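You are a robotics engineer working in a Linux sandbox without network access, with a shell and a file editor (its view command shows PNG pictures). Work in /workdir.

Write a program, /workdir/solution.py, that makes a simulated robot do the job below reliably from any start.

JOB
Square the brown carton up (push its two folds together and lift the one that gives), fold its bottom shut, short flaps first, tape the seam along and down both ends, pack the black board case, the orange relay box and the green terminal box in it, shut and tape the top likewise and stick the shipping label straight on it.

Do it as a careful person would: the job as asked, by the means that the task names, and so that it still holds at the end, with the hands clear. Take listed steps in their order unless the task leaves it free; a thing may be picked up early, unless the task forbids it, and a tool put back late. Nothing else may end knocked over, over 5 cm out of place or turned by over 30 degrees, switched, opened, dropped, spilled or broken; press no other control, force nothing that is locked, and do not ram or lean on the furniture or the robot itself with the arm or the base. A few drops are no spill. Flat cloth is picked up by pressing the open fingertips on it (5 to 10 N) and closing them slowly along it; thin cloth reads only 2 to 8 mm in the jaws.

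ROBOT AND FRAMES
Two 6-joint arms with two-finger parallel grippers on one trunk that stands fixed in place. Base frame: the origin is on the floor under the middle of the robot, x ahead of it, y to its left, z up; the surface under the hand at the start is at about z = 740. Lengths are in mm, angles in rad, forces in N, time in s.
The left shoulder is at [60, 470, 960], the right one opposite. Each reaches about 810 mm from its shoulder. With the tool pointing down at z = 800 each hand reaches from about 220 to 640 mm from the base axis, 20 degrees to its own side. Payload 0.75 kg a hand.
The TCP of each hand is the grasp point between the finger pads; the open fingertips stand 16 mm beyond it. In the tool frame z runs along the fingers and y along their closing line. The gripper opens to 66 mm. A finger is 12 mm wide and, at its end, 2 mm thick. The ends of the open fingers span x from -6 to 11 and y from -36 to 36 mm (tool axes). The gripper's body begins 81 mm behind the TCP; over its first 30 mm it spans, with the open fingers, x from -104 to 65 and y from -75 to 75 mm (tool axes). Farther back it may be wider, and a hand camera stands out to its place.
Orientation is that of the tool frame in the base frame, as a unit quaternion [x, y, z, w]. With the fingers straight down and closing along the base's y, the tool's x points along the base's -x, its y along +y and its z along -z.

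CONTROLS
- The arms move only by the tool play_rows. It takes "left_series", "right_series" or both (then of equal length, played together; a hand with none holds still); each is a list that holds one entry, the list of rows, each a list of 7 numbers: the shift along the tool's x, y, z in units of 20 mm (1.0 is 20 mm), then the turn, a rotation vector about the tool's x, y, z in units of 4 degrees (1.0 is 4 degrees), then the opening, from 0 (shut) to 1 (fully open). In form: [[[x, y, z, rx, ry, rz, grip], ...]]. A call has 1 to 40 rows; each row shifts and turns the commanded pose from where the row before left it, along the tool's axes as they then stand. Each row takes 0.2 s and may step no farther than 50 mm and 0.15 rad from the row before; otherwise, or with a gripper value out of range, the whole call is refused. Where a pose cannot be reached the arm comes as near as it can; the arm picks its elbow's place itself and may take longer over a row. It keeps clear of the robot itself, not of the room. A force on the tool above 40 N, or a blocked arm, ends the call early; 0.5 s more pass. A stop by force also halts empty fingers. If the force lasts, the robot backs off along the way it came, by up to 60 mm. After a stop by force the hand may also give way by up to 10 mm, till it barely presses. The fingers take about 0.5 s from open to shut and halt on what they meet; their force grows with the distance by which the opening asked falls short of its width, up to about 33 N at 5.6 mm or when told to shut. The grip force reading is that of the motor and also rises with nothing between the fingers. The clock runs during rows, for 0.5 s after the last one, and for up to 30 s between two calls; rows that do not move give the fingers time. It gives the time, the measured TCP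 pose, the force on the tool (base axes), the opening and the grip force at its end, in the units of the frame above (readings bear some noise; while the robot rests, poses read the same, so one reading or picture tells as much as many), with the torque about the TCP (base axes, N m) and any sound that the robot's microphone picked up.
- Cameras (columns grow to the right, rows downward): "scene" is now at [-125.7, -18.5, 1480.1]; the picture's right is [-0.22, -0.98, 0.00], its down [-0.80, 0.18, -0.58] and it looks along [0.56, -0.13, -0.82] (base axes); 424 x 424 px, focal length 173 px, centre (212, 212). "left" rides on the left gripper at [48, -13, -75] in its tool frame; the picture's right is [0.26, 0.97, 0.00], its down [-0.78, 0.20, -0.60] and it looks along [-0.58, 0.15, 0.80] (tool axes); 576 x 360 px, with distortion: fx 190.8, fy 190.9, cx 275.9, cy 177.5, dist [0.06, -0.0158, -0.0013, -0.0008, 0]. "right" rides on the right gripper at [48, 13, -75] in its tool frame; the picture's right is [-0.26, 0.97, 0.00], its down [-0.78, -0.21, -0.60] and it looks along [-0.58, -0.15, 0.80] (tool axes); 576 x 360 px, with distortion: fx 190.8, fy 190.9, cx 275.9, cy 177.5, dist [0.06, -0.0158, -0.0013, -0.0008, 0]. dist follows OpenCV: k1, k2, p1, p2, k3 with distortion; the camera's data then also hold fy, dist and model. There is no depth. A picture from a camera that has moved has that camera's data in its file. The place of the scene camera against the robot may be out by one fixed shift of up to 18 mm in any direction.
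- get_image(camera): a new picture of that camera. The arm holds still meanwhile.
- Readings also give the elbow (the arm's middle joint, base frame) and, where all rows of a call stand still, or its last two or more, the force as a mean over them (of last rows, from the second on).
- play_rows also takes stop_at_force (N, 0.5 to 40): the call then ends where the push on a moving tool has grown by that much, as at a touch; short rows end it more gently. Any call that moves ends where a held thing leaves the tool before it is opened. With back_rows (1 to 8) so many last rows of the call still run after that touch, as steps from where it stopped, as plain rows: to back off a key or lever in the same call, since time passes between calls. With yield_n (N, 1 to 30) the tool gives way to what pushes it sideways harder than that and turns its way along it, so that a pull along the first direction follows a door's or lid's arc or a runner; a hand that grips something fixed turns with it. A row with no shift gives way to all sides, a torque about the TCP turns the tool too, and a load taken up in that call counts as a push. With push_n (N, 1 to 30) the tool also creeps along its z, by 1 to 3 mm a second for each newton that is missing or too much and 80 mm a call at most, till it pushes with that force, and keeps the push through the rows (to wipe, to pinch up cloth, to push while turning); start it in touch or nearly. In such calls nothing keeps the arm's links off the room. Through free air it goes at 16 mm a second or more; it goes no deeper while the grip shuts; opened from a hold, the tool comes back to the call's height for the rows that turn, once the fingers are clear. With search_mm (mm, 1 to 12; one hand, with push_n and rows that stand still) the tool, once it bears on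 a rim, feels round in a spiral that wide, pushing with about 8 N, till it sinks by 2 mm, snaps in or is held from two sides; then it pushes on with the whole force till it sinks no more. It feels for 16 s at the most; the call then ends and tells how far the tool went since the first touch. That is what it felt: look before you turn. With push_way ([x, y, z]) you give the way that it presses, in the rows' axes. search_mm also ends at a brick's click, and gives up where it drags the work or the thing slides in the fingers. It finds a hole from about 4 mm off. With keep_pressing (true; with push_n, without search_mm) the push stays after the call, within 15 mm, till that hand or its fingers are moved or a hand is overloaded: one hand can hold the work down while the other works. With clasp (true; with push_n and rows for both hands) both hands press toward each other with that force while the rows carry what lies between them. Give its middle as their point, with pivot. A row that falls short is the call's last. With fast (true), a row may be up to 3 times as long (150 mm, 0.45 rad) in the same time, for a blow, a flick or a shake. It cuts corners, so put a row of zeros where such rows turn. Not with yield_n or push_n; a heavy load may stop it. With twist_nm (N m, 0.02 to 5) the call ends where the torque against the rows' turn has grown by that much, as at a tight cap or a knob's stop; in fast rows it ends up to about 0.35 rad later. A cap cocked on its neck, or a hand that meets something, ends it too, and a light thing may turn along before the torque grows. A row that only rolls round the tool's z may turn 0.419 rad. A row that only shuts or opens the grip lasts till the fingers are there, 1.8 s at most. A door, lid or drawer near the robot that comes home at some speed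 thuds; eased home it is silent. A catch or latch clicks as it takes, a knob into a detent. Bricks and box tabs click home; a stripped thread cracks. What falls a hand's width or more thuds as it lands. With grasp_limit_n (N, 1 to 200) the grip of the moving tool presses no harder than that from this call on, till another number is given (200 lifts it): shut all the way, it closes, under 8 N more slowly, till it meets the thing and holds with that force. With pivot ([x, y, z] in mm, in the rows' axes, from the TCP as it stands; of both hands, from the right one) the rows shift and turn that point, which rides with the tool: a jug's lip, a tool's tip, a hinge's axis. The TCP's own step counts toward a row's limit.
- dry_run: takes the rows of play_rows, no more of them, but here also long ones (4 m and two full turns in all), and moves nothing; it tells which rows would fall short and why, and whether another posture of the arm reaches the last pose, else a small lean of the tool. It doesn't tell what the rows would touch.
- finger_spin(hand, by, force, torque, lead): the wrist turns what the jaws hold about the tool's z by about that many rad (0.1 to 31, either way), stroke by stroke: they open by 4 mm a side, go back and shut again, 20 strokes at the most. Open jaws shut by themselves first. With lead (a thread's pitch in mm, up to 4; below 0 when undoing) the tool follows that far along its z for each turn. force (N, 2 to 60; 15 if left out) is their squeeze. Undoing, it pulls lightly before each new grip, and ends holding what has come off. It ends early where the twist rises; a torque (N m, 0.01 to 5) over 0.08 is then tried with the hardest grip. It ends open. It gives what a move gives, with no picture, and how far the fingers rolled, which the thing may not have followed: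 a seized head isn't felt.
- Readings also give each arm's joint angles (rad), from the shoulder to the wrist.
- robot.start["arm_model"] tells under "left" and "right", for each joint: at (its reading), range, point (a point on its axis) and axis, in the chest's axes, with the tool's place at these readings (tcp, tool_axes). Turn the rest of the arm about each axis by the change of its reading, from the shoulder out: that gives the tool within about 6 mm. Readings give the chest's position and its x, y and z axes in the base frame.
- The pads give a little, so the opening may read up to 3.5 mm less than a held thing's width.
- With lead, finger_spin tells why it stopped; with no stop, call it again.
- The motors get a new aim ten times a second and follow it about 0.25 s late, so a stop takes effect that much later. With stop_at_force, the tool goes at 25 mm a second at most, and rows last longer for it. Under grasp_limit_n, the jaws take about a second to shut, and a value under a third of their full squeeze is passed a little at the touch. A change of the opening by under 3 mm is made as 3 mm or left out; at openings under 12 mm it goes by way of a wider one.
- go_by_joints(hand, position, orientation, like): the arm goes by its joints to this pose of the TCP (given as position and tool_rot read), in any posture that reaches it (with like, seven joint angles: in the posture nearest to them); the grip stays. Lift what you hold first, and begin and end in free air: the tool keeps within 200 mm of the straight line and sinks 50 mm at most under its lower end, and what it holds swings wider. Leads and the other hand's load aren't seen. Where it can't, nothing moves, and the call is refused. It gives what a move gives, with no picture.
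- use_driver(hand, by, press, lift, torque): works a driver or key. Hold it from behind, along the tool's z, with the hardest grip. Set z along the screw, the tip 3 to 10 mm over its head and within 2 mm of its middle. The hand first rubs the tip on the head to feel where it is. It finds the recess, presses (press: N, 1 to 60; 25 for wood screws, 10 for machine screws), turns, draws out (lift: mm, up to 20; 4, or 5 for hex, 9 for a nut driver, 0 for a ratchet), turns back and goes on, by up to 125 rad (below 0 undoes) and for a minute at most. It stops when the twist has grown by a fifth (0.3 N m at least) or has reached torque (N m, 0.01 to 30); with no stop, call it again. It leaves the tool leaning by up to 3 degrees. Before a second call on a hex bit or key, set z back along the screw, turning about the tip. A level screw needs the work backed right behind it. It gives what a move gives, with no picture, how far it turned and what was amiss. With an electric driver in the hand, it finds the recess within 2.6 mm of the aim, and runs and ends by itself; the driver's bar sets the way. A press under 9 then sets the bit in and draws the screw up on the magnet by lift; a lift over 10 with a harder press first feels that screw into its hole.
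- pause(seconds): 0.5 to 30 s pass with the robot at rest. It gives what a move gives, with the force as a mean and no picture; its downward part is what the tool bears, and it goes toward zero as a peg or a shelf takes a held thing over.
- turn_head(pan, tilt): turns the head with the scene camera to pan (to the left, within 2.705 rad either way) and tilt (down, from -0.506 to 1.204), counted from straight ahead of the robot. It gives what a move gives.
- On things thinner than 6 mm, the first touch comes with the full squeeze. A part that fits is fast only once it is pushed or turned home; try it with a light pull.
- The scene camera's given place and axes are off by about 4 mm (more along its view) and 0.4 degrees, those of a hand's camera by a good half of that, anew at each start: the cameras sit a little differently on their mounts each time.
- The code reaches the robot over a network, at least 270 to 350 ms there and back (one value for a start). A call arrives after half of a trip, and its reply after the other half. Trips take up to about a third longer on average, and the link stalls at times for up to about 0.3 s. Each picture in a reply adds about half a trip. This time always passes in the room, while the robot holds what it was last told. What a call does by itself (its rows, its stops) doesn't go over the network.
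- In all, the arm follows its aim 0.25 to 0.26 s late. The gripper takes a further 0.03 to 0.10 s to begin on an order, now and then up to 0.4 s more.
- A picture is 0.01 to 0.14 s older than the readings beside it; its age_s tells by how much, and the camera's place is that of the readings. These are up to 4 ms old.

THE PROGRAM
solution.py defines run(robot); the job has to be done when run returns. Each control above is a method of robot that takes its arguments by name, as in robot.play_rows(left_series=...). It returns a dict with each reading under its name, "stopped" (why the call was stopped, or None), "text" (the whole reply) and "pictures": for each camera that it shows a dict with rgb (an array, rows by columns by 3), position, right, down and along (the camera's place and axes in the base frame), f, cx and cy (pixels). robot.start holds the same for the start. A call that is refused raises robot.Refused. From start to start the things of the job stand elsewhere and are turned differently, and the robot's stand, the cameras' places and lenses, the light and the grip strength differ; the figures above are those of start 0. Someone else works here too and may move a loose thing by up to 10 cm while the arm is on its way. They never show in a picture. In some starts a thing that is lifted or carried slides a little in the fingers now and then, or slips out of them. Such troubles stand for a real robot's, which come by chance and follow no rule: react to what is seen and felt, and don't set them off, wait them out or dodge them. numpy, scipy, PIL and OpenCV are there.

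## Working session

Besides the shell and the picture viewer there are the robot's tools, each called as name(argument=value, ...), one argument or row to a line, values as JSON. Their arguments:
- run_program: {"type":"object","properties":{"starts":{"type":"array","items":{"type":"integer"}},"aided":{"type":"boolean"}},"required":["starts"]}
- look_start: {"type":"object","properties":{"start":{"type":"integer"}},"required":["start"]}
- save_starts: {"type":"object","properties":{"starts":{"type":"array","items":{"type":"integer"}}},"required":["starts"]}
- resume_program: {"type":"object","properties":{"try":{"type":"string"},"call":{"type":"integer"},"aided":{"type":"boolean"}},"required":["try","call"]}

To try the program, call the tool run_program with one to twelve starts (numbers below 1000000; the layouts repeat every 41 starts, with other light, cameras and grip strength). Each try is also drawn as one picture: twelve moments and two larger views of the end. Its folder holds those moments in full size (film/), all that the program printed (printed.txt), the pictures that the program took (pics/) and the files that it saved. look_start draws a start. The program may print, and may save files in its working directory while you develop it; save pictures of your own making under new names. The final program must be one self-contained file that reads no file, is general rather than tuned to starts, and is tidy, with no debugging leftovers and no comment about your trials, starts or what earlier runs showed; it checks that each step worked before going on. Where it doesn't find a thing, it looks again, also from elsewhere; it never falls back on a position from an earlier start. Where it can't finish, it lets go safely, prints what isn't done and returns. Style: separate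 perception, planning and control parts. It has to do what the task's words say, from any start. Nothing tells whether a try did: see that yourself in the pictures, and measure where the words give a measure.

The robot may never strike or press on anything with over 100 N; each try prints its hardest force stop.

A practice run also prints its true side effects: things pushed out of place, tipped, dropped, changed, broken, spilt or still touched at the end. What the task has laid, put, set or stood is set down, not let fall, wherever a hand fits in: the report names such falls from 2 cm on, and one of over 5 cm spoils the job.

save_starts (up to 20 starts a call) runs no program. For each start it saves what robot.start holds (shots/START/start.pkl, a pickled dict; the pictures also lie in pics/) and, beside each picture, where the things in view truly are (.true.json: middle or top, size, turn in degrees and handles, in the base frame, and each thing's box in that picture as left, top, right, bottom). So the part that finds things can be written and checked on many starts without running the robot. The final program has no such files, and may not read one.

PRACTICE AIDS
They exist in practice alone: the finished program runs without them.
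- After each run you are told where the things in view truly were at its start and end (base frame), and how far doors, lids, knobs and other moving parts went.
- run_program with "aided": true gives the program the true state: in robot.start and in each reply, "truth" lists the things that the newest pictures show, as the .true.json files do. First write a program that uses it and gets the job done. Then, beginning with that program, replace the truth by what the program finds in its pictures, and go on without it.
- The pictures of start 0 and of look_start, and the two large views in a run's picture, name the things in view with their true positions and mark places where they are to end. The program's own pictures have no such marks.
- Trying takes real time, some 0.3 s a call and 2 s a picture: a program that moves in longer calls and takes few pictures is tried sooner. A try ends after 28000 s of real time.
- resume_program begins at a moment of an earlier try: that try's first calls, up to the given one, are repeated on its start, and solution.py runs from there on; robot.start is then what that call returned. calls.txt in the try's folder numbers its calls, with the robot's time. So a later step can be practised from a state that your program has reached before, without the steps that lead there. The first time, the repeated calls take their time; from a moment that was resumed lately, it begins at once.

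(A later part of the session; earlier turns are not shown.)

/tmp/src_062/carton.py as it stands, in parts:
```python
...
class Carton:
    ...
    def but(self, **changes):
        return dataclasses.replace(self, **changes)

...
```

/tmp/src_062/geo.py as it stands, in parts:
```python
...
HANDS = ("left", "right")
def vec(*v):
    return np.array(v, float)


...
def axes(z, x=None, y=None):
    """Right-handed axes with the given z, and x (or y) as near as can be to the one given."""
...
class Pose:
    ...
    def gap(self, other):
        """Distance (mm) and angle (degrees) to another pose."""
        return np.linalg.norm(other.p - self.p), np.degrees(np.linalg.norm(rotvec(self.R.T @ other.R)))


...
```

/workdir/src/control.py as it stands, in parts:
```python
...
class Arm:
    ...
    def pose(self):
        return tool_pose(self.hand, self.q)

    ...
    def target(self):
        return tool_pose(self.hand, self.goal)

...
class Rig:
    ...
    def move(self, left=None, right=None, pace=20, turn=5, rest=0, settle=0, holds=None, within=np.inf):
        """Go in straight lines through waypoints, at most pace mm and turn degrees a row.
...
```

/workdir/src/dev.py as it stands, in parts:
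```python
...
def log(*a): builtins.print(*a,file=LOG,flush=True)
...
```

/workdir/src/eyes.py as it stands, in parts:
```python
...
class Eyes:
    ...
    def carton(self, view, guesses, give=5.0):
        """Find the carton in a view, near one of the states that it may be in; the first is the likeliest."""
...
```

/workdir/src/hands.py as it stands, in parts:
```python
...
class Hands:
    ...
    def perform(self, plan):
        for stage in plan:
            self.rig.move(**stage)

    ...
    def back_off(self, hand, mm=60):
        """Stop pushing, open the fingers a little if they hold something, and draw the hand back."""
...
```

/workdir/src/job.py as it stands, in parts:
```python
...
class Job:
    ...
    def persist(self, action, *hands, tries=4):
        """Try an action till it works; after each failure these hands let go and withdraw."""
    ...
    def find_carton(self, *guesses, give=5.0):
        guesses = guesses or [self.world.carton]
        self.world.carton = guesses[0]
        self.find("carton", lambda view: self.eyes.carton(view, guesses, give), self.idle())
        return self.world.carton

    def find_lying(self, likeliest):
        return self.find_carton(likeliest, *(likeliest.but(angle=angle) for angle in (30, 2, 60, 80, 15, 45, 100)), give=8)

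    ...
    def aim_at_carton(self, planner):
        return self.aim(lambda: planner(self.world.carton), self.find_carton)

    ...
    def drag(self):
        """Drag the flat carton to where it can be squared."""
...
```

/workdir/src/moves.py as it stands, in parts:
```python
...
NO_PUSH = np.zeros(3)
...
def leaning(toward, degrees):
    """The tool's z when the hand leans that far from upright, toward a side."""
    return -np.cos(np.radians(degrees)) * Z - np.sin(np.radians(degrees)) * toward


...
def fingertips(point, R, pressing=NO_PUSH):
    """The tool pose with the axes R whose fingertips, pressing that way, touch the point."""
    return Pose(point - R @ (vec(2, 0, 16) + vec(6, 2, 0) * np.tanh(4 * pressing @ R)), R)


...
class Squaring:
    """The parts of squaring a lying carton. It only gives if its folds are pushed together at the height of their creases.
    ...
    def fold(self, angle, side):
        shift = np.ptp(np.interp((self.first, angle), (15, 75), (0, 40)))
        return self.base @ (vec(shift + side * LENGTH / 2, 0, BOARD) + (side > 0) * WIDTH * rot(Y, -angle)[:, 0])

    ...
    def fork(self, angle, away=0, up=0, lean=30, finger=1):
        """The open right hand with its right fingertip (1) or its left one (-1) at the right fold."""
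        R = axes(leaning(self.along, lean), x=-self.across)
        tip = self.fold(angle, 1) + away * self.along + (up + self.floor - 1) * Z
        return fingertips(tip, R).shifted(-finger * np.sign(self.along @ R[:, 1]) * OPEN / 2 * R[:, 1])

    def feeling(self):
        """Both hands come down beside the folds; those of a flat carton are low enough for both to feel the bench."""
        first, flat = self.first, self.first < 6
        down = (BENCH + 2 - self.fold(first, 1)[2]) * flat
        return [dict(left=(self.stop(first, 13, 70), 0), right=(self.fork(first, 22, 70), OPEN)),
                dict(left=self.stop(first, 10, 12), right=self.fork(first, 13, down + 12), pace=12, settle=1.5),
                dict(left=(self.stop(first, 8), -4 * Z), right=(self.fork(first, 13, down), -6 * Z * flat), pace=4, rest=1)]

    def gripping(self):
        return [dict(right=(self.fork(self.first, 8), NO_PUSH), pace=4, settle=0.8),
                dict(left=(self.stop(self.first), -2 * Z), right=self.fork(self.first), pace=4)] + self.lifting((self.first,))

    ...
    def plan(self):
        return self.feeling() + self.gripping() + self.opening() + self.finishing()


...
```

run_program(
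  starts=[0,1,2,3,5,6,8,9,12,13,14,17],
  aided=true,
)

```text
start 0: the program ran to its end; ended at 861 s after 359 calls; force stops 0; side effects: none; picture: runs/068_start0/film.png
truly, at the start (base frame, mm): brown carton middle [450.0, -179.0, 742.0], turned -90.0 degrees; black board case middle [496.0, 172.0, 753.0], turned -68.0 degrees; brown carton inside top [408.0, -179.0, 818.0], turned -90.0 degrees; orange relay box middle [396.0, 31.0, 757.0], turned 24.0 degrees; green terminal box middle [489.0, 36.0, 755.0], turned -88.0 degrees; shipping label middle [648.0, 83.0, 815.0], turned -78.0 degrees; brown carton back bottom flap middle [364.0, -329.0, 751.0], turned to 0.0 degrees (shut 90.0, open 0.0); brown carton back wall middle [450.0, -329.0, 751.0], turned to 178.0 degrees (shut 90.0, open 0.0); brown carton front bottom flap middle [364.0, -179.0, 742.0], turned to 0.0 degrees (shut 90.0, open 0.0); brown carton left bottom flap middle [367.0, -144.0, 748.0], turned to 0.0 degrees (shut 90.0, open 0.0); brown carton left wall middle [450.0, -144.0, 748.0], turned to 2.0 degrees (shut 90.0, open 0.0); brown carton back top flap middle [537.0, -329.0, 751.0], turned to 0.0 degrees (shut 90.0, open 0.0); brown carton front top flap middle [536.0, -179.0, 742.0], turned to 0.0 degrees (shut 90.0, open 0.0); brown carton left top flap middle [532.0, -144.0, 748.0], turned to 0.0 degrees (shut 90.0, open 0.0); label feeder middle [674.0, 88.0, 777.0], turned -78.0 degrees
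truly, at the end (base frame, mm): brown carton middle [288.0, -117.0, 858.0], turned -93.0 degrees; black board case middle [496.0, 172.0, 753.0], turned -68.0 degrees; brown carton inside top [363.0, -121.0, 903.0], turned -93.0 degrees; orange relay box middle [401.0, 111.0, 757.0], turned -60.0 degrees; green terminal box middle [489.0, 36.0, 755.0], turned -88.0 degrees; shipping label middle [648.0, 83.0, 815.0], turned -78.0 degrees
truly, parts that move: brown carton back bottom flap turns from 90 (shut) to 0 (open) degrees: 0 at the start, -3.2 to 90.3 on the way, 90.3 at the end; brown carton back wall turns from 90 (shut) to 0 (open) degrees: 178 at the start, 45 to 178 on the way, 92.3 at the end; brown carton front bottom flap turns from 90 (shut) to 0 (open) degrees: 0 at the start, -1.3 to 90.3 on the way, 89.9 at the end; brown carton left bottom flap turns from 90 (shut) to 0 (open) degrees: 0 at the start, 0 to 98.1 on the way, 90 at the end; brown carton left wall turns from 90 (shut) to 0 (open) degrees: 2 at the start, 2 to 135.1 on the way, 87.7 at the end; brown carton back top flap turns from 90 (shut) to 0 (open) degrees: 0 at the start, 0 to 5.7 on the way, 1.4 at the end; brown carton front top flap turns from 90 (shut) to 0 (open) degrees: 0 at the start, -4.6 to 5.6 on the way, 0.9 at the end; brown carton left top flap turns from 90 (shut) to 0 (open) degrees: 0 at the start, 0 to 2.5 on the way, 2.4 at the end

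start 1: the program ran to its end; ended at 1758 s after 732 calls; force stops 0; side effects: none; picture: runs/068_start1/film.png
truly, at the start (base frame, mm): brown carton middle [418.0, -223.0, 742.0], turned -88.0 degrees; black board case middle [355.0, 125.0, 753.0], turned -2.0 degrees; brown carton inside top [376.0, -224.0, 818.0], turned -88.0 degrees; orange relay box middle [303.0, -67.0, 757.0], turned -179.0 degrees; green terminal box middle [476.0, -50.0, 755.0], turned 150.0 degrees; shipping label middle [506.0, 129.0, 815.0], turned -106.0 degrees; brown carton left bottom flap middle [334.0, -191.0, 748.0], turned to 0.0 degrees (shut 90.0, open 0.0); brown carton front bottom flap middle [332.0, -226.0, 742.0], turned to 0.0 degrees (shut 90.0, open 0.0); brown carton left wall middle [416.0, -188.0, 748.0], turned to 2.0 degrees (shut 90.0, open 0.0); brown carton back bottom flap middle [338.0, -376.0, 751.0], turned to 0.0 degrees (shut 90.0, open 0.0); brown carton back wall middle [424.0, -372.0, 751.0], turned to 178.0 degrees (shut 90.0, open 0.0); brown carton left top flap middle [499.0, -184.0, 748.0], turned to 0.0 degrees (shut 90.0, open 0.0); brown carton front top flap middle [504.0, -219.0, 742.0], turned to 0.0 degrees (shut 90.0, open 0.0); brown carton back top flap middle [510.0, -369.0, 751.0], turned to 0.0 degrees (shut 90.0, open 0.0); label feeder middle [531.0, 122.0, 777.0], turned -106.0 degrees; blue tape gun middle [466.0, -541.0, 769.0], turned -16.0 degrees
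truly, at the end (base frame, mm): shipping label middle [399.0, -164.0, 840.0], turned -157.0 degrees
truly, parts that move: brown carton left bottom flap turns from 90 (shut) to 0 (open) degrees: 0 at the start, 0 to 98.4 on the way, 89.7 at the end; brown carton front bottom flap turns from 90 (shut) to 0 (open) degrees: 0 at the start, -1 to 90.3 on the way, 90 at the end; brown carton left wall turns from 90 (shut) to 0 (open) degrees: 2 at the start, 2 to 135.1 on the way, 90.1 at the end; brown carton back bottom flap turns from 90 (shut) to 0 (open) degrees: 0 at the start, -1.7 to 90.3 on the way, 90 at the end; brown carton back wall turns from 90 (shut) to 0 (open) degrees: 178 at the start, 45 to 178 on the way, 89.9 at the end; brown carton left top flap turns from 90 (shut) to 0 (open) degrees: 0 at the start, 0 to 100.1 on the way, 90 at the end; brown carton front top flap turns from 90 (shut) to 0 (open) degrees: 0 at the start, -6.1 to 90.3 on the way, 90.1 at the end; brown carton back top flap turns from 90 (shut) to 0 (open) degrees: 0 at the start, -66.2 to 90.3 on the way, 90.1 at the end

start 2: the program ran to its end; ended at 1703 s after 724 calls; force stops 0; side effects: none; picture: runs/068_start2/film.png
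truly, at the start (base frame, mm): brown carton middle [386.0, -93.0, 742.0], turned -72.0 degrees; black board case middle [463.0, 256.0, 753.0], turned 63.0 degrees; brown carton inside top [346.0, -106.0, 818.0], turned -72.0 degrees; orange relay box middle [345.0, 115.0, 757.0], turned -28.0 degrees; green terminal box middle [501.0, 108.0, 755.0], turned -76.0 degrees; shipping label middle [612.0, 158.0, 815.0], turned -76.0 degrees; brown carton left bottom flap middle [296.0, -86.0, 748.0], turned to 0.0 degrees (shut 90.0, open 0.0); brown carton front bottom flap middle [304.0, -120.0, 742.0], turned to 0.0 degrees (shut 90.0, open 0.0); brown carton left wall middle [375.0, -60.0, 748.0], turned to 2.0 degrees (shut 90.0, open 0.0); brown carton back bottom flap middle [351.0, -263.0, 751.0], turned to 0.0 degrees (shut 90.0, open 0.0); brown carton back wall middle [433.0, -236.0, 751.0], turned to 178.0 degrees (shut 90.0, open 0.0); brown carton left top flap middle [453.0, -34.0, 748.0], turned to 0.0 degrees (shut 90.0, open 0.0); brown carton front top flap middle [468.0, -66.0, 742.0], turned to 0.0 degrees (shut 90.0, open 0.0); brown carton back top flap middle [515.0, -208.0, 751.0], turned to 0.0 degrees (shut 90.0, open 0.0); label feeder middle [637.0, 164.0, 777.0], turned -76.0 degrees
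truly, at the end (base frame, mm): shipping label middle [413.0, -183.0, 840.0], turned -164.0 degrees
truly, parts that move: brown carton left bottom flap turns from 90 (shut) to 0 (open) degrees: 0 at the start, 0 to 97.3 on the way, 89.7 at the end; brown carton front bottom flap turns from 90 (shut) to 0 (open) degrees: 0 at the start, -1.1 to 90.3 on the way, 90 at the end; brown carton left wall turns from 90 (shut) to 0 (open) degrees: 2 at the start, 2 to 135.1 on the way, 89.6 at the end; brown carton back bottom flap turns from 90 (shut) to 0 (open) degrees: 0 at the start, -1.6 to 90.3 on the way, 90 at the end; brown carton back wall turns from 90 (shut) to 0 (open) degrees: 178 at the start, 45 to 178 on the way, 90.4 at the end; brown carton left top flap turns from 90 (shut) to 0 (open) degrees: 0 at the start, 0 to 90 on the way, 90 at the end; brown carton front top flap turns from 90 (shut) to 0 (open) degrees: 0 at the start, -7.4 to 90.3 on the way, 90.1 at the end; brown carton back top flap turns from 90 (shut) to 0 (open) degrees: 0 at the start, -65.9 to 90.3 on the way, 90 at the end

start 3: the program ran to its end; ended at 1844 s after 763 calls; force stops 0; side effects: none; picture: runs/068_start3/film.png
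truly, at the start (base frame, mm): brown carton middle [343.0, -222.0, 742.0], turned -80.0 degrees; black board case middle [340.0, 75.0, 753.0], turned -82.0 degrees; brown carton inside top [301.0, -229.0, 818.0], turned -80.0 degrees; orange relay box middle [442.0, 131.0, 757.0], turned -170.0 degrees; green terminal box middle [300.0, -47.0, 755.0], turned 121.0 degrees; shipping label middle [463.0, -10.0, 815.0], turned -75.0 degrees; brown carton back wall middle [370.0, -369.0, 751.0], turned to 178.0 degrees (shut 90.0, open 0.0); brown carton back top flap middle [455.0, -354.0, 751.0], turned to 0.0 degrees (shut 90.0, open 0.0); brown carton back bottom flap middle [285.0, -385.0, 751.0], turned to 0.0 degrees (shut 90.0, open 0.0); label feeder middle [488.0, -3.0, 777.0], turned -75.0 degrees; blue tape gun middle [476.0, -656.0, 769.0], turned 9.0 degrees; carton leaflet middle [683.0, -328.0, 873.0], turned -87.0 degrees; brown carton front top flap middle [428.0, -206.0, 742.0], turned to 0.0 degrees (shut 90.0, open 0.0); brown carton left wall middle [337.0, -187.0, 748.0], turned to 2.0 degrees (shut 90.0, open 0.0); brown carton left top flap middle [418.0, -172.0, 748.0], turned to 0.0 degrees (shut 90.0, open 0.0); brown carton front bottom flap middle [258.0, -237.0, 742.0], turned to 0.0 degrees (shut 90.0, open 0.0)
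truly, at the end (base frame, mm): brown carton middle [411.0, -167.0, 790.0], turned -65.0 degrees; shipping label middle [370.0, -188.0, 840.0], turned -156.0 degrees
truly, parts that move: brown carton back wall turns from 90 (shut) to 0 (open) degrees: 178 at the start, 45 to 178 on the way, 90.4 at the end; brown carton back top flap turns from 90 (shut) to 0 (open) degrees: 0 at the start, -70.6 to 90.3 on the way, 90.2 at the end; brown carton back bottom flap turns from 90 (shut) to 0 (open) degrees: 0 at the start, -1.7 to 90.3 on the way, 90 at the end; brown carton front top flap turns from 90 (shut) to 0 (open) degrees: 0 at the start, -6.8 to 90.3 on the way, 90.1 at the end; brown carton left wall turns from 90 (shut) to 0 (open) degrees: 2 at the start, 2 to 135.1 on the way, 89.6 at the end; brown carton left top flap turns from 90 (shut) to 0 (open) degrees: 0 at the start, 0 to 104.9 on the way, 89.9 at the end; brown carton front bottom flap turns from 90 (shut) to 0 (open) degrees: 0 at the start, -1.2 to 90.3 on the way, 90 at the end; brown carton left bottom flap turns from 90 (shut) to 0 (open) degrees: 0 at the start, 0 to 97.8 on the way, 89.7 at the end

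start 5: the program ran to its end; ended at 573 s after 257 calls; force stops 1, the hardest at 55 N; side effects: none; picture: runs/068_start5/film.png
truly, at the start (base frame, mm): black board case middle [373.0, 312.0, 753.0], turned -4.0 degrees; brown carton inside top [438.0, -21.0, 818.0], turned -126.0 degrees; orange relay box middle [340.0, 151.0, 757.0], turned 79.0 degrees; green terminal box middle [436.0, 206.0, 755.0], turned 1.0 degrees; shipping label middle [594.0, 204.0, 815.0], turned -94.0 degrees; brown carton back bottom flap middle [314.0, -117.0, 751.0], turned to 0.0 degrees (shut 90.0, open 0.0); brown carton back wall middle [384.0, -168.0, 751.0], turned to 178.0 degrees (shut 90.0, open 0.0); brown carton front bottom flap middle [402.0, 4.0, 742.0], turned to 0.0 degrees (shut 90.0, open 0.0); brown carton left bottom flap middle [425.0, 31.0, 748.0], turned to 0.0 degrees (shut 90.0, open 0.0); brown carton left wall middle [492.0, -18.0, 748.0], turned to 2.0 degrees (shut 90.0, open 0.0); brown carton back top flap middle [454.0, -218.0, 751.0], turned to 0.0 degrees (shut 90.0, open 0.0); brown carton front top flap middle [542.0, -97.0, 742.0], turned to 0.0 degrees (shut 90.0, open 0.0); brown carton left top flap middle [559.0, -66.0, 748.0], turned to 0.0 degrees (shut 90.0, open 0.0); label feeder middle [620.0, 202.0, 777.0], turned -94.0 degrees; blue tape gun middle [453.0, -396.0, 769.0], turned 11.0 degrees
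truly, at the end (base frame, mm): black board case middle [373.0, 312.0, 753.0], turned -4.0 degrees; brown carton inside top [362.0, -156.0, 818.0], turned -69.0 degrees; orange relay box middle [337.0, 174.0, 757.0], turned 1.0 degrees; green terminal box middle [436.0, 206.0, 755.0], turned 1.0 degrees; shipping label middle [594.0, 204.0, 815.0], turned -94.0 degrees
truly, parts that move: brown carton back bottom flap turns from 90 (shut) to 0 (open) degrees: 0 at the start, 0 to 0.5 on the way, 0.4 at the end; brown carton back wall turns from 90 (shut) to 0 (open) degrees: 178 at the start, 177.9 to 178 on the way, 178 at the end; brown carton front bottom flap turns from 90 (shut) to 0 (open) degrees: 0 at the start, 0 to 1.5 on the way, 0.7 at the end; brown carton left bottom flap turns from 90 (shut) to 0 (open) degrees: 0 at the start, -1.1 to 0.3 on the way, -0.6 at the end; brown carton left wall turns from 90 (shut) to 0 (open) degrees: 2 at the start, 2 to 2.1 on the way, 2 at the end; brown carton back top flap turns from 90 (shut) to 0 (open) degrees: 0 at the start, 0 to 0.5 on the way, 0.4 at the end; brown carton front top flap turns from 90 (shut) to 0 (open) degrees: 0 at the start, -0.1 to 0.3 on the way, 0.3 at the end; brown carton left top flap turns from 90 (shut) to 0 (open) degrees: 0 at the start, 0 to 0.4 on the way, 0.1 at the end

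start 6: the program ran to its end; ended at 520 s after 205 calls; force stops 0; side effects: none; picture: runs/068_start6/film.png
truly, at the start (base frame, mm): brown carton middle [428.0, -152.0, 742.0], turned -63.0 degrees; black board case middle [421.0, 177.0, 753.0], turned 167.0 degrees; brown carton inside top [391.0, -171.0, 818.0], turned -63.0 degrees; orange relay box middle [321.0, 62.0, 757.0], turned -115.0 degrees; green terminal box middle [423.0, 57.0, 755.0], turned -67.0 degrees; shipping label middle [560.0, 103.0, 815.0], turned -99.0 degrees; brown carton left bottom flap middle [339.0, -158.0, 748.0], turned to 0.0 degrees (shut 90.0, open 0.0); brown carton front bottom flap middle [351.0, -191.0, 742.0], turned to 0.0 degrees (shut 90.0, open 0.0); brown carton left wall middle [413.0, -121.0, 748.0], turned to 2.0 degrees (shut 90.0, open 0.0); brown carton left top flap middle [486.0, -83.0, 748.0], turned to 0.0 degrees (shut 90.0, open 0.0); label feeder middle [586.0, 99.0, 777.0], turned -99.0 degrees; brown carton back bottom flap middle [419.0, -325.0, 751.0], turned to 0.0 degrees (shut 90.0, open 0.0); brown carton front top flap middle [505.0, -113.0, 742.0], turned to 0.0 degrees (shut 90.0, open 0.0); brown carton back wall middle [496.0, -286.0, 751.0], turned to 178.0 degrees (shut 90.0, open 0.0); brown carton back top flap middle [573.0, -246.0, 751.0], turned to 0.0 degrees (shut 90.0, open 0.0)
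truly, at the end (base frame, mm): brown carton middle [426.0, -4.0, 851.0], turned -144.0 degrees; black board case middle [421.0, 177.0, 753.0], turned 167.0 degrees; orange relay box middle [301.0, 151.0, 757.0], turned -150.0 degrees; green terminal box middle [425.0, 59.0, 755.0], turned -63.0 degrees; shipping label middle [560.0, 103.0, 815.0], turned -99.0 degrees
truly, parts that move: brown carton left bottom flap turns from 90 (shut) to 0 (open) degrees: 0 at the start, 0 to 43.3 on the way, 22.9 at the end; brown carton front bottom flap turns from 90 (shut) to 0 (open) degrees: 0 at the start, -9.7 to 0.1 on the way, -1.6 at the end; brown carton left wall turns from 90 (shut) to 0 (open) degrees: 2 at the start, 2 to 135.1 on the way, 79.9 at the end; brown carton left top flap turns from 90 (shut) to 0 (open) degrees: 0 at the start, 0 to 0.1 on the way, 0.1 at the end; brown carton back bottom flap turns from 90 (shut) to 0 (open) degrees: 0 at the start, -7.7 to 0.7 on the way, -1.4 at the end; brown carton front top flap turns from 90 (shut) to 0 (open) degrees: 0 at the start, 0 to 1.3 on the way, 1.3 at the end; brown carton back wall turns from 90 (shut) to 0 (open) degrees: 178 at the start, 45 to 178 on the way, 100.1 at the end; brown carton back top flap turns from 90 (shut) to 0 (open) degrees: 0 at the start, -1 to 0 on the way, -0.5 at the end

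start 8: the program ran to its end; ended at 633 s after 278 calls; force stops 0; side effects: none; picture: runs/068_start8/film.png
truly, at the start (base frame, mm): brown carton middle [466.0, -261.0, 742.0], turned -83.0 degrees; black board case middle [417.0, 14.0, 753.0], turned -42.0 degrees; brown carton inside top [424.0, -265.0, 818.0], turned -83.0 degrees; orange relay box middle [564.0, 131.0, 757.0], turned 112.0 degrees; green terminal box middle [342.0, -122.0, 755.0], turned -112.0 degrees; shipping label middle [577.0, 1.0, 815.0], turned -87.0 degrees; brown carton back bottom flap middle [398.0, -419.0, 751.0], turned to 0.0 degrees (shut 90.0, open 0.0); brown carton front bottom flap middle [380.0, -270.0, 742.0], turned to 0.0 degrees (shut 90.0, open 0.0); brown carton left bottom flap middle [380.0, -235.0, 748.0], turned to 0.0 degrees (shut 90.0, open 0.0); brown carton back wall middle [483.0, -409.0, 751.0], turned to 178.0 degrees (shut 90.0, open 0.0); brown carton left wall middle [462.0, -226.0, 748.0], turned to 2.0 degrees (shut 90.0, open 0.0); brown carton back top flap middle [569.0, -400.0, 751.0], turned to 0.0 degrees (shut 90.0, open 0.0); brown carton front top flap middle [552.0, -251.0, 742.0], turned to 0.0 degrees (shut 90.0, open 0.0); brown carton left top flap middle [544.0, -216.0, 748.0], turned to 0.0 degrees (shut 90.0, open 0.0); blue tape gun middle [541.0, -595.0, 769.0], turned -17.0 degrees; label feeder middle [603.0, 3.0, 777.0], turned -87.0 degrees
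truly, at the end (base frame, mm): brown carton middle [406.0, -207.0, 742.0], turned -67.0 degrees; black board case middle [442.0, 49.0, 753.0], turned -59.0 degrees; brown carton inside top [367.0, -224.0, 818.0], turned -67.0 degrees; orange relay box middle [564.0, 131.0, 757.0], turned 112.0 degrees; green terminal box middle [337.0, 109.0, 755.0], turned 0.0 degrees; shipping label middle [577.0, 1.0, 815.0], turned -87.0 degrees
truly, parts that move: brown carton back bottom flap turns from 90 (shut) to 0 (open) degrees: 0 at the start, 0 to 0.4 on the way, 0.4 at the end; brown carton front bottom flap turns from 90 (shut) to 0 (open) degrees: 0 at the start, -0.1 to 0.4 on the way, 0.2 at the end; brown carton left bottom flap turns from 90 (shut) to 0 (open) degrees: 0 at the start, 0 to 0.5 on the way, 0.1 at the end; brown carton back wall turns from 90 (shut) to 0 (open) degrees: 178 at the start, 178 to 178 on the way, 178 at the end; brown carton left wall turns from 90 (shut) to 0 (open) degrees: 2 at the start, 2 to 2 on the way, 2 at the end; brown carton back top flap turns from 90 (shut) to 0 (open) degrees: 0 at the start, 0 to 0.5 on the way, 0.4 at the end; brown carton front top flap turns from 90 (shut) to 0 (open) degrees: 0 at the start, 0 to 0.5 on the way, 0.5 at the end; brown carton left top flap turns from 90 (shut) to 0 (open) degrees: 0 at the start, -0.1 to 0 on the way, 0 at the end

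start 9: the program ran to its end; ended at 2197 s after 908 calls; force stops 0; side effects: none; picture: runs/068_start9/film.png
truly, at the start (base frame, mm): brown carton middle [359.0, -137.0, 742.0], turned -66.0 degrees; black board case middle [517.0, 227.0, 753.0], turned 15.0 degrees; brown carton inside top [321.0, -154.0, 818.0], turned -66.0 degrees; orange relay box middle [289.0, 56.0, 757.0], turned 89.0 degrees; green terminal box middle [387.0, 39.0, 755.0], turned -170.0 degrees; shipping label middle [489.0, 95.0, 815.0], turned -103.0 degrees; brown carton left bottom flap middle [270.0, -138.0, 748.0], turned to 0.0 degrees (shut 90.0, open 0.0); brown carton left wall middle [345.0, -105.0, 748.0], turned to 2.0 degrees (shut 90.0, open 0.0); brown carton front bottom flap middle [280.0, -172.0, 742.0], turned to 0.0 degrees (shut 90.0, open 0.0); label feeder middle [515.0, 90.0, 777.0], turned -103.0 degrees; brown carton left top flap middle [421.0, -72.0, 748.0], turned to 0.0 degrees (shut 90.0, open 0.0); brown carton back bottom flap middle [340.0, -309.0, 751.0], turned to 0.0 degrees (shut 90.0, open 0.0); brown carton back wall middle [419.0, -275.0, 751.0], turned to 178.0 degrees (shut 90.0, open 0.0); brown carton front top flap middle [439.0, -103.0, 742.0], turned to 0.0 degrees (shut 90.0, open 0.0); brown carton back top flap middle [498.0, -240.0, 751.0], turned to 0.0 degrees (shut 90.0, open 0.0)
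truly, at the end (base frame, mm): shipping label middle [403.0, -157.0, 840.0], turned -160.0 degrees
truly, parts that move: brown carton left bottom flap turns from 90 (shut) to 0 (open) degrees: 0 at the start, 0 to 98 on the way, 89.7 at the end; brown carton left wall turns from 90 (shut) to 0 (open) degrees: 2 at the start, 2 to 135.1 on the way, 89.5 at the end; brown carton front bottom flap turns from 90 (shut) to 0 (open) degrees: 0 at the start, -1.2 to 90.3 on the way, 90 at the end; brown carton left top flap turns from 90 (shut) to 0 (open) degrees: 0 at the start, 0 to 98.4 on the way, 90 at the end; brown carton back bottom flap turns from 90 (shut) to 0 (open) degrees: 0 at the start, -2.9 to 90.3 on the way, 90 at the end; brown carton back wall turns from 90 (shut) to 0 (open) degrees: 178 at the start, 45 to 178 on the way, 90.5 at the end; brown carton front top flap turns from 90 (shut) to 0 (open) degrees: 0 at the start, -7.5 to 90.3 on the way, 90.1 at the end; brown carton back top flap turns from 90 (shut) to 0 (open) degrees: 0 at the start, -67.8 to 90.3 on the way, 90.2 at the end

start 12: the program ran to its end; ended at 1781 s after 732 calls; force stops 0; side effects: none; picture: runs/068_start12/film.png
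truly, at the start (base frame, mm): brown carton middle [466.0, -225.0, 742.0], turned -75.0 degrees; black board case middle [519.0, 188.0, 753.0], turned -25.0 degrees; brown carton inside top [425.0, -236.0, 818.0], turned -75.0 degrees; orange relay box middle [328.0, 73.0, 757.0], turned -80.0 degrees; green terminal box middle [420.0, 10.0, 755.0], turned -35.0 degrees; shipping label middle [541.0, 44.0, 815.0], turned -76.0 degrees; brown carton back bottom flap middle [421.0, -392.0, 751.0], turned to 0.0 degrees (shut 90.0, open 0.0); brown carton back wall middle [504.0, -370.0, 751.0], turned to 178.0 degrees (shut 90.0, open 0.0); brown carton front bottom flap middle [382.0, -247.0, 742.0], turned to 0.0 degrees (shut 90.0, open 0.0); brown carton left bottom flap middle [377.0, -212.0, 748.0], turned to 0.0 degrees (shut 90.0, open 0.0); brown carton left wall middle [457.0, -191.0, 748.0], turned to 2.0 degrees (shut 90.0, open 0.0); brown carton back top flap middle [587.0, -348.0, 751.0], turned to 0.0 degrees (shut 90.0, open 0.0); brown carton front top flap middle [549.0, -203.0, 742.0], turned to 0.0 degrees (shut 90.0, open 0.0); brown carton left top flap middle [536.0, -170.0, 748.0], turned to 0.0 degrees (shut 90.0, open 0.0); blue tape gun middle [479.0, -563.0, 769.0], turned 20.0 degrees; label feeder middle [566.0, 50.0, 777.0], turned -76.0 degrees
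truly, at the end (base frame, mm): brown carton middle [455.0, -161.0, 790.0], turned -69.0 degrees; shipping label middle [411.0, -176.0, 840.0], turned -160.0 degrees
truly, parts that move: brown carton back bottom flap turns from 90 (shut) to 0 (open) degrees: 0 at the start, -1.6 to 90.3 on the way, 90 at the end; brown carton back wall turns from 90 (shut) to 0 (open) degrees: 178 at the start, 45 to 178 on the way, 90.6 at the end; brown carton front bottom flap turns from 90 (shut) to 0 (open) degrees: 0 at the start, -0.3 to 90.3 on the way, 90 at the end; brown carton left bottom flap turns from 90 (shut) to 0 (open) degrees: 0 at the start, 0 to 99.8 on the way, 89.7 at the end; brown carton left wall turns from 90 (shut) to 0 (open) degrees: 2 at the start, 2 to 135.1 on the way, 89.4 at the end; brown carton back top flap turns from 90 (shut) to 0 (open) degrees: 0 at the start, -66.7 to 90.3 on the way, 90.1 at the end; brown carton front top flap turns from 90 (shut) to 0 (open) degrees: 0 at the start, -5 to 90.3 on the way, 90.1 at the end; brown carton left top flap turns from 90 (shut) to 0 (open) degrees: 0 at the start, 0 to 91 on the way, 89.8 at the end

start 13: the program ran to its end; ended at 1768 s after 745 calls; force stops 0; side effects: none; picture: runs/068_start13/film.png
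truly, at the start (base frame, mm): brown carton middle [455.0, -192.0, 742.0], turned -88.0 degrees; black board case middle [354.0, 124.0, 753.0], turned 17.0 degrees; brown carton inside top [413.0, -193.0, 818.0], turned -88.0 degrees; orange relay box middle [362.0, -22.0, 757.0], turned -5.0 degrees; green terminal box middle [499.0, -11.0, 755.0], turned -92.0 degrees; shipping label middle [609.0, 25.0, 815.0], turned -79.0 degrees; brown carton back bottom flap middle [373.0, -344.0, 751.0], turned to 0.0 degrees (shut 90.0, open 0.0); brown carton back wall middle [460.0, -341.0, 751.0], turned to 178.0 degrees (shut 90.0, open 0.0); brown carton front bottom flap middle [369.0, -194.0, 742.0], turned to 0.0 degrees (shut 90.0, open 0.0); brown carton back top flap middle [546.0, -339.0, 751.0], turned to 0.0 degrees (shut 90.0, open 0.0); brown carton left bottom flap middle [372.0, -159.0, 748.0], turned to 0.0 degrees (shut 90.0, open 0.0); brown carton left wall middle [454.0, -156.0, 748.0], turned to 2.0 degrees (shut 90.0, open 0.0); brown carton front top flap middle [541.0, -189.0, 742.0], turned to 0.0 degrees (shut 90.0, open 0.0); brown carton left top flap middle [536.0, -154.0, 748.0], turned to 0.0 degrees (shut 90.0, open 0.0); label feeder middle [634.0, 30.0, 777.0], turned -79.0 degrees; carton leaflet middle [822.0, -341.0, 873.0], turned -94.0 degrees
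truly, at the end (base frame, mm): brown carton middle [464.0, -186.0, 790.0], turned -72.0 degrees; shipping label middle [422.0, -202.0, 840.0], turned -162.0 degrees
truly, parts that move: brown carton back bottom flap turns from 90 (shut) to 0 (open) degrees: 0 at the start, -3.2 to 90.3 on the way, 90 at the end; brown carton back wall turns from 90 (shut) to 0 (open) degrees: 178 at the start, 45 to 178 on the way, 90.4 at the end; brown carton front bottom flap turns from 90 (shut) to 0 (open) degrees: 0 at the start, -0.9 to 90.3 on the way, 90 at the end; brown carton back top flap turns from 90 (shut) to 0 (open) degrees: 0 at the start, -69.2 to 90.3 on the way, 90.1 at the end; brown carton left bottom flap turns from 90 (shut) to 0 (open) degrees: 0 at the start, 0 to 91.2 on the way, 89.7 at the end; brown carton left wall turns from 90 (shut) to 0 (open) degrees: 2 at the start, 2 to 135.1 on the way, 89.6 at the end; brown carton front top flap turns from 90 (shut) to 0 (open) degrees: 0 at the start, -7.1 to 90.3 on the way, 90.1 at the end; brown carton left top flap turns from 90 (shut) to 0 (open) degrees: 0 at the start, 0 to 90 on the way, 89.8 at the end

start 14: the program ran to its end; ended at 1845 s after 749 calls; force stops 0; side effects: none; picture: runs/068_start14/film.png
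truly, at the start (base frame, mm): black board case middle [382.0, 118.0, 753.0], turned 82.0 degrees; brown carton inside top [386.0, -294.0, 818.0], turned 13.0 degrees; orange relay box middle [350.0, -17.0, 757.0], turned 111.0 degrees; green terminal box middle [442.0, -47.0, 755.0], turned -7.0 degrees; shipping label middle [562.0, 90.0, 815.0], turned -106.0 degrees; brown carton left bottom flap middle [361.0, -341.0, 748.0], turned to 0.0 degrees (shut 90.0, open 0.0); brown carton front bottom flap middle [396.0, -337.0, 742.0], turned to 0.0 degrees (shut 90.0, open 0.0); brown carton left wall middle [342.0, -261.0, 748.0], turned to 2.0 degrees (shut 90.0, open 0.0); brown carton front top flap middle [356.0, -169.0, 742.0], turned to 0.0 degrees (shut 90.0, open 0.0); label feeder middle [587.0, 83.0, 777.0], turned -106.0 degrees; brown carton left top flap middle [323.0, -181.0, 748.0], turned to 0.0 degrees (shut 90.0, open 0.0); blue tape gun middle [454.0, -507.0, 769.0], turned 6.0 degrees; brown carton back top flap middle [502.0, -134.0, 751.0], turned to 0.0 degrees (shut 90.0, open 0.0); brown carton back bottom flap middle [542.0, -302.0, 751.0], turned to 0.0 degrees (shut 90.0, open 0.0); brown carton back wall middle [522.0, -218.0, 751.0], turned to 178.0 degrees (shut 90.0, open 0.0); carton leaflet middle [763.0, -314.0, 873.0], turned -99.0 degrees
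truly, at the end (base frame, mm): brown carton middle [455.0, -165.0, 790.0], turned -69.0 degrees; shipping label middle [411.0, -185.0, 840.0], turned -159.0 degrees
truly, parts that move: brown carton left bottom flap turns from 90 (shut) to 0 (open) degrees: 0 at the start, 0 to 97.6 on the way, 89.7 at the end; brown carton front bottom flap turns from 90 (shut) to 0 (open) degrees: 0 at the start, -1 to 90.3 on the way, 90 at the end; brown carton left wall turns from 90 (shut) to 0 (open) degrees: 2 at the start, 2 to 135.1 on the way, 90.3 at the end; brown carton front top flap turns from 90 (shut) to 0 (open) degrees: 0 at the start, -5.6 to 90.3 on the way, 90.1 at the end; brown carton left top flap turns from 90 (shut) to 0 (open) degrees: 0 at the start, 0 to 99.9 on the way, 90 at the end; brown carton back top flap turns from 90 (shut) to 0 (open) degrees: 0 at the start, -71.4 to 90.3 on the way, 90.2 at the end; brown carton back bottom flap turns from 90 (shut) to 0 (open) degrees: 0 at the start, -1.7 to 90.3 on the way, 90 at the end; brown carton back wall turns from 90 (shut) to 0 (open) degrees: 178 at the start, 45 to 178 on the way, 89.7 at the end

start 17: the program ran to its end; ended at 1728 s after 711 calls; force stops 0; side effects: none; picture: runs/068_start17/film.png
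truly, at the start (base frame, mm): brown carton middle [425.0, -135.0, 742.0], turned -90.0 degrees; black board case middle [479.0, 236.0, 753.0], turned 173.0 degrees; brown carton inside top [383.0, -135.0, 818.0], turned -90.0 degrees; orange relay box middle [367.0, 69.0, 757.0], turned 174.0 degrees; green terminal box middle [341.0, 196.0, 755.0], turned 75.0 degrees; shipping label middle [535.0, 110.0, 815.0], turned -90.0 degrees; brown carton back bottom flap middle [339.0, -285.0, 751.0], turned to 0.0 degrees (shut 90.0, open 0.0); brown carton front bottom flap middle [339.0, -135.0, 742.0], turned to 0.0 degrees (shut 90.0, open 0.0); brown carton back wall middle [425.0, -285.0, 751.0], turned to 178.0 degrees (shut 90.0, open 0.0); brown carton left bottom flap middle [343.0, -100.0, 748.0], turned to 0.0 degrees (shut 90.0, open 0.0); brown carton left wall middle [425.0, -100.0, 748.0], turned to 2.0 degrees (shut 90.0, open 0.0); brown carton back top flap middle [511.0, -285.0, 751.0], turned to 0.0 degrees (shut 90.0, open 0.0); brown carton front top flap middle [511.0, -135.0, 742.0], turned to 0.0 degrees (shut 90.0, open 0.0); brown carton left top flap middle [507.0, -100.0, 748.0], turned to 0.0 degrees (shut 90.0, open 0.0); label feeder middle [561.0, 110.0, 777.0], turned -90.0 degrees; blue tape gun middle [449.0, -533.0, 769.0], turned 5.0 degrees
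truly, at the end (base frame, mm): brown carton middle [461.0, -172.0, 790.0], turned -72.0 degrees; shipping label middle [417.0, -187.0, 840.0], turned -163.0 degrees
truly, parts that move: brown carton back bottom flap turns from 90 (shut) to 0 (open) degrees: 0 at the start, -2.7 to 90.3 on the way, 90 at the end; brown carton front bottom flap turns from 90 (shut) to 0 (open) degrees: 0 at the start, -1.5 to 90.3 on the way, 90 at the end; brown carton back wall turns from 90 (shut) to 0 (open) degrees: 178 at the start, 45 to 178 on the way, 90.4 at the end; brown carton left bottom flap turns from 90 (shut) to 0 (open) degrees: 0 at the start, 0 to 99.8 on the way, 89.7 at the end; brown carton left wall turns from 90 (shut) to 0 (open) degrees: 2 at the start, 2 to 135.1 on the way, 89.6 at the end; brown carton back top flap turns from 90 (shut) to 0 (open) degrees: 0 at the start, -66.6 to 90.3 on the way, 90.1 at the end; brown carton front top flap turns from 90 (shut) to 0 (open) degrees: 0 at the start, -7.1 to 90.3 on the way, 90.1 at the end; brown carton left top flap turns from 90 (shut) to 0 (open) degrees: 0 at the start, -0.1 to 99.2 on the way, 89.9 at the end
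```

```bash
cd /workdir; ./tr 68 2>/dev/null | cut -c1-700; cat tr
```

```text
0 FAIL 860 s @5#263 the right arm cannot reach [ 384.  167. 1005.] [roll < make_stroke < lay_str]; @5#290,294,298 the right arm cannot reach all the way; @5#300 the right arm cannot reach all the way [approach < aim < aim_at < gr]; @5#318,322,326 the right arm cannot reach all the way; @5#328 the right arm cannot reach all the way [approach < aim < aim_at < gr]; @5#345,349,353 the right arm cannot reach all the way; @5#355 the right arm cannot reach all the way [approach < aim < aim_at < gr]
1 OK 1757 s 
2 OK 1701 s 
3 OK 1843 s @6#347 it was out of reach [turn_over]; @11#542 the carton is not to be seen [find < find_carton < folded ]
5 FAIL 573 s @2#144 stopped in row 7 (right hand): the force on the tool [push_folds < square_up]; @2#172,209,253 the carton does not give [push_folds < square_up]
6 FAIL 520 s @4#156 the left hand is held up [shut]; @4#184 the carton is not to be seen [find < find_carton < find_fl]; @4#196 the right arm cannot reach [ 445.  -36. 1022.] [bring_carton < shut]; @4#201 the right arm cannot reach all the way [approach < aim < aim_at_cart]
8 FAIL 632 s @2#164,205,249,274 the carton does not give [push_folds < square_up]
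9 OK 2195 s @2#136,163 the carton does not give [push_folds < square_up]; @8#538 stopped in row 5 (left hand): the held thing left th [approach < set_box_down < mo]
12 OK 1779 s @10#472 stopped in row 7 (left hand): the held thing left th [approach < set_box_down < mo]
13 OK 1767 s 
14 OK 1843 s 
17 OK 1726 s @2#124 the carton does not give [push_folds < square_up]
#!/usr/bin/env python3
"""tr RUN: troubles of each start, compactly"""
import sys,glob,re,itertools
for d in sorted(glob.glob('/workdir/runs/%03d_*'%int(sys.argv[1])),key=lambda d:int(d.split('start')[1])):
    try: L=open(d+'/log.txt').read().split('\n')
    except FileNotFoundError: L=open(glob.glob(d+'/**/log.txt',recursive=True)[0]).read().split('\n')
    step=n='?'; o=[]; at=''
    for l in L:
        if m:=re.match(r'@(\d+)',l): step=m[1]
        if m:=re.match(r'!?[#*](\d+)',l): n=m[1]
        if l.startswith('! at'): at=' < '.join(x.split(':')[0] for x in l[5:].split(' < ') if x.split(':')[0] not in('move','play','perform','run','swing','travel'))[:28]
        if l.startswith('! Trouble'): o.append((step,n,l[11:].replace('a move ended early: ','')[:52]+(' ['+at+']' if at else ''))); at=''
        if 'Traceback' in l: o.append((step,n,'CRASH'))
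    done=any('packed, taped' in l for l in L)
    print(d.split('start')[1],'OK' if done else 'FAIL',L[-2].split(',')[1].strip() if len(L)>1 and ',' in L[-2] else '','; '.join('@%s#%s %s'%(k[0],','.join(x[1] for x in g),k[1]) for k,g in itertools.groupby(o,lambda x:(x[0],x[2]))))
```

```bash
cd /workdir && ./lg 68_8 148 166 2>/dev/null | cut -c1-170; ./lg 68_8 186 206 2>/dev/null | cut -c1-170;  ./lg 68_5 126 145 2>/dev/null | cut -c1-170; ./lg 68_5 158 173 2>/dev/null | cut -c1-170
```

```text
06:21:45
== 068_start8
#148 L(393 -59 824) e(2 0 0)0 R(486 -443 847) e(-1 0 0)0
#149 L(391 -59 822) e(0 0 -1)0
#150 scene
*150 carton ly (422 -190 -76) a1 (0 -0 0 0) err(-2 -1 -1 -0) a2 f0.99
#151 L(391 -59 822) e(-0 0 -1)0 R(487 -443 847) e(-1 1 1)0
#152 L(391 -62 765) e(-1 0 -1)0 R(486 -437 785) e(1 -2 1)0
#153 R(485 -433 783) e(-1 1 -1)0
#154 R(485 -433 783) e(-1 1 -0)0
#155 L(392 -65 770) e(0 -3 4)1
#156 L(391 -63 752) e(-2 1 -1)0 F(-8 12 10) R(486 -435 772) e(0 -0 0)1 F(-10 1 10)
#157 R(485 -429 778) e(1 1 1)0
#158 R(484 -429 777) e(-0 1 0)0
#159 L(394 -70 753) e(0 2 -0)0 F(-8 12 6) R(484 -423 777) e(1 -1 1)0
#160 L(390 -73 754) e(-4 -2 -0)0 F(-13 25 6) R(483 -420 777) e(0 2 1)1 F(9 -17 -5) |carton (421 -191 742) y-75 t0
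#161 L(390 -73 753) e(-5 -2 -1)1 F(-10 24 5) R(480 -420 793) e(-2 0 -1)1 F(8 -18 -5) |carton (420 -191 746) y-75 t2
#162 L(390 -74 753) e(-4 -2 -1)1 F(-2 12 2) R(480 -419 810) e(-2 -2 -1)1 F(7 -14 -5) |carton (420 -191 752) y-75 t5
#163 L(395 -79 752) e(-2 2 -1)0 F(-15 25 7) R(482 -419 849) e(2 -7 1)1 F(3 -11 -4) |carton (424 -195 763) y-75 t11
#164 L(391 -74 753) e(-3 -2 -0)1 F(9 -2 -10) R(482 -421 776) e(-0 1 -0)1 F(-5 -15 5) |carton (422 -192 742) y-75 t0
! at push_folds:2329 < square_up:2311
! Trouble: the carton does not give
#165 R(489 -451 829) e(-1 0 0)0 |carton (408 -208 742) y-72 t0
#166 L(385 -38 806) e(-0 -2 5)1
06:21:45
== 068_start8
#186 R(484 -441 776) e(-0 1 -0)0
#187 R(484 -443 774) e(-1 0 -2)1
#188 L(371 -89 752) e(0 2 -2)0 F(-8 13 7) R(482 -436 776) e(0 -1 -0)1
#189 L(370 -91 753) e(-1 -0 -0)0 F(-7 19 4) R(482 -433 777) e(0 2 1)0 F(11 -16 -7)
#190 L(360 -100 755) e(-11 -9 1)1 F(-11 21 3) R(476 -406 794) e(-5 28 1)3 F(15 -11 -3) |carton (403 -213 758) y-70 t9
!#193 auto pictures
#194 L(359 -102 756) e(-13 -11 2)1 F(-1 3 -1) R(473 -397 809) e(-8 33 -2)4 F(12 -1 -6) |carton (402 -214 766) y-69 t12
!#197 auto pictures
#198 L(365 -111 761) e(-10 -10 7)1 F(-7 11 4) R(473 -401 845) e(-6 25 -2)3 F(1 -0 -6) |carton (404 -218 774) y-70 t17
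!#201 auto pictures
#202 L(361 -109 770) e(-10 -17 16)2 F(9 -14 -7) R(473 -388 773) e(-10 47 -3)6 F(-11 1 2) |carton (385 -173 743) y-68 t1
!#205 auto pictures
! at push_folds:2329 < square_up:2311
! Trouble: the carton does not give
#206 R(490 -463 828) e(-1 1 -0)1 |carton (409 -249 760) y-70 t9
06:21:46
== 068_start5
#126 R(485 -366 785) e(-1 0 1)1
#127 R(487 -366 785) e(2 -0 1)0
#128 L(371 0 752) e(-2 1 -2)0 F(-7 9 10) R(484 -367 770) e(-2 -1 -1)1 F(-6 -1 10)
#129 R(485 -361 775) e(0 0 0)1
#130 R(485 -362 774) e(0 -1 -0)0
#131 L(375 -6 753) e(0 2 -1)0 F(-7 9 8) R(482 -355 774) e(0 -1 -1)0
#132 L(370 -11 753) e(-5 -2 -0)1 F(-8 19 4) R(481 -351 774) e(-1 3 -0)1 F(7 -15 -5) |carton (406 -121 742) y-72 t0
#133 L(370 -11 753) e(-5 -2 -0)1 F(-7 19 4) R(480 -351 792) e(-2 2 -1)1 F(15 -15 -5) |carton (406 -121 747) y-72 t3
#134 L(370 -11 754) e(-5 -3 -0)1 F(-4 12 2) R(478 -350 807) e(-2 -1 -3)1 F(7 -13 -4) |carton (405 -121 752) y-72 t5
#135 L(373 -24 758) e(-6 -6 4)1 F(-6 8 4) R(473 -329 845) e(-6 15 -1)3 F(2 -2 -6) |carton (406 -131 775) y-71 t16
#136 L(381 -41 756) e(-3 -4 2)1 F(-6 9 3) R(465 -303 899) e(-4 7 -2)1 F(5 -1 -5) |carton (411 -141 796) y-72 t29
#137 L(384 -48 754) e(-3 -1 1)1 F(-8 13 4) R(461 -272 923) e(10 -19 2)2 F(5 -10 5) |carton (411 -140 807) y-72 t37
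!#140 auto pictures
!#141 R(468 -263 936) e(21 -22 21)18 F(2 1 4) |carton (413 -132 816) y-70 t43 stopped in row 7 (right hand): the force on the tool passed its limit
!#144 auto pictures
! at play:1821 < move:1844 < perform:2019 < push_folds:2330 < square_up:2311
! Trouble: a move ended early: stopped in row 7 (right hand): the force on the tool passed its limit at 55 N (the readings are from after the stop); the commanded pose is
#145 R(469 -276 997) e(0 -3 2)1
06:21:46
== 068_start5
#158 L(371 -3 823) e(0 -1 -1)0
#159 scene
*159 carton ly (409 -131 -73) a1 (0 0 0 -0) err(-0 -5 -1 -0) a2 f0.99
#160 L(371 -3 822) e(1 -1 -1)0 R(489 -380 845) e(-0 -0 -1)0
#161 L(369 -6 764) e(-2 -1 -1)1 R(487 -372 784) e(0 -1 0)0
#162 L(374 -5 766) e(3 0 1)0
#163 L(372 -5 769) e(1 -1 3)1
#164 L(370 -4 763) e(-1 1 -3)1
#165 L(370 -5 753) e(-2 1 -1)1 F(-10 14 17) R(484 -373 770) e(-2 -1 -2)1 F(-5 -2 9)
#166 R(485 -367 774) e(-0 -0 -1)0
#167 L(374 -12 753) e(-0 3 -1)1 F(-10 14 14) R(483 -360 775) e(1 -1 1)0
#168 L(374 -14 753) e(-1 1 -1)1 F(-9 22 7) R(482 -356 776) e(-0 3 1)0 F(13 -15 -5)
#169 L(372 -15 753) e(-2 -1 -1)1 F(-4 17 6) R(479 -357 790) e(-3 1 -2)1 F(10 -17 -6) |carton (406 -126 746) y-72 t2
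#170 L(372 -15 753) e(-2 -1 -1)1 F(-8 16 6) R(481 -355 811) e(-0 -1 1)1 F(14 -13 -5) |carton (406 -126 752) y-72 t5
#171 L(375 -22 753) e(-2 2 -0)1 F(-11 20 10) R(482 -357 846) e(2 -7 1)1 F(3 -10 -5) |carton (409 -131 763) y-72 t11
#172 L(371 -16 752) e(-3 -1 -2)1 F(3 5 -7) R(482 -357 775) e(-1 2 0)1 F(-2 -16 8) |carton (406 -127 742) y-72 t0
! at push_folds:2329 < square_up:2311
! Trouble: the carton does not give
#173 R(492 -387 827) e(1 1 1)0 |carton (398 -137 742) y-70 t0
```

```bash
cd /workdir && cat exp/stop1.py; cat > exp/sq.py <<'E'

def experiment(job):
    steps=job.steps()
    for _,s in steps[:2]: job.persist(s,"right","left")
    job.find_lying(job.world.carton); job.drag()
    def ang(): return job.T()['brown carton left wall']['now']
    stop0=Squaring.stop; lift0=Squaring.lifting
    def trial(dz,k,lean=38,op=0):
        def stop(self, angle, away=0, up=0):
            R = axes(leaning(-self.along, lean), x=-self.across)
            return fingertips(self.fold(angle, -1) - (2 + op/2 + away) * self.along + (up - 2 + op/4) * Z, R)
        def lifting(self,*s):
            st=lift0(self,*s)
            for x in st:
                for h in HANDS: x[h]=[(p,f*vec(k,k,1)) for p,f in x[h]]
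            return st
        Squaring.stop,Squaring.lifting=stop,lifting
        job.find_carton(job.world.carton.but(angle=2)); c=job.world.carton.but(angle=2)
        fe=Squaring(c).feeling(); job.rig.move(left=op,rest=2) if job.left.opening!=op else 0
        job.hands.perform(fe[1:]); fl=job.right.pose.p[2]-job.right.target.p[2]
        s=Squaring(c,fl+dz); g=s.gripping(); job.hands.perform(g[:2]); z0=job.right.pose.p[2]-job.right.target.p[2]
        ex=lambda:job.left.pose.gap(job.right.pose)[0]-job.left.target.gap(job.right.target)[0]
        job.hands.perform(g[2:]); z1=job.right.pose.p[2]-job.right.target.p[2]; b=ex(); a0=ang()
        job.hands.perform(s.lifting((8,))); a=ang(); e1=ex()-b
        job.hands.perform(s.lifting((15,))); a2=ang(); e2=ex()-b
        job.hands.perform(s.lifting((8,2)))
        job.rig.move(left=(s.stop(2),-2*Z),right=(s.fork(2),NO_PUSH),pace=4)
        job.rig.move(left=(s.stop(2,10,12),NO_PUSH),right=s.fork(2,13,6),pace=6)
        log('T dz %+.1f k %.2f lean %d op %d floor %+.1f z0 %+.1f z1 %+.1f true %+.1f | %.1f %.1f %.1f -> %.1f ex %.1f %.1f %.1f'%(dz,k,lean,op,fl,z0,z1,dz+z0,a0,a,a2,ang(),b,e1,e2))
    job.aim_at_carton(lambda c:Squaring(c).plan())
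    for t in [(dz,1) for dz in (3,-4.5,1.5,-3,0,-1.5)]+[(dz,1.3) for dz in (3,-4.5,1.5,-3,0,-1.5)]+[(dz,1,30,3.2) for dz in (1.5,-3,0,-1.5)]:
        try: trial(*t)
        except Trouble as e:
            log('T',t,e)
            for h in HANDS: job.hands.back_off(h)
            job.find_lying(job.world.carton); job.aim_at_carton(lambda c:Squaring(c).plan())
E
./mk exp=exp/sq.py
```

```text
def experiment(job):
    try: job.steps()[0][1]()
    except Trouble as t: log('! Trouble',t)
06:23:53 2746 lines
```

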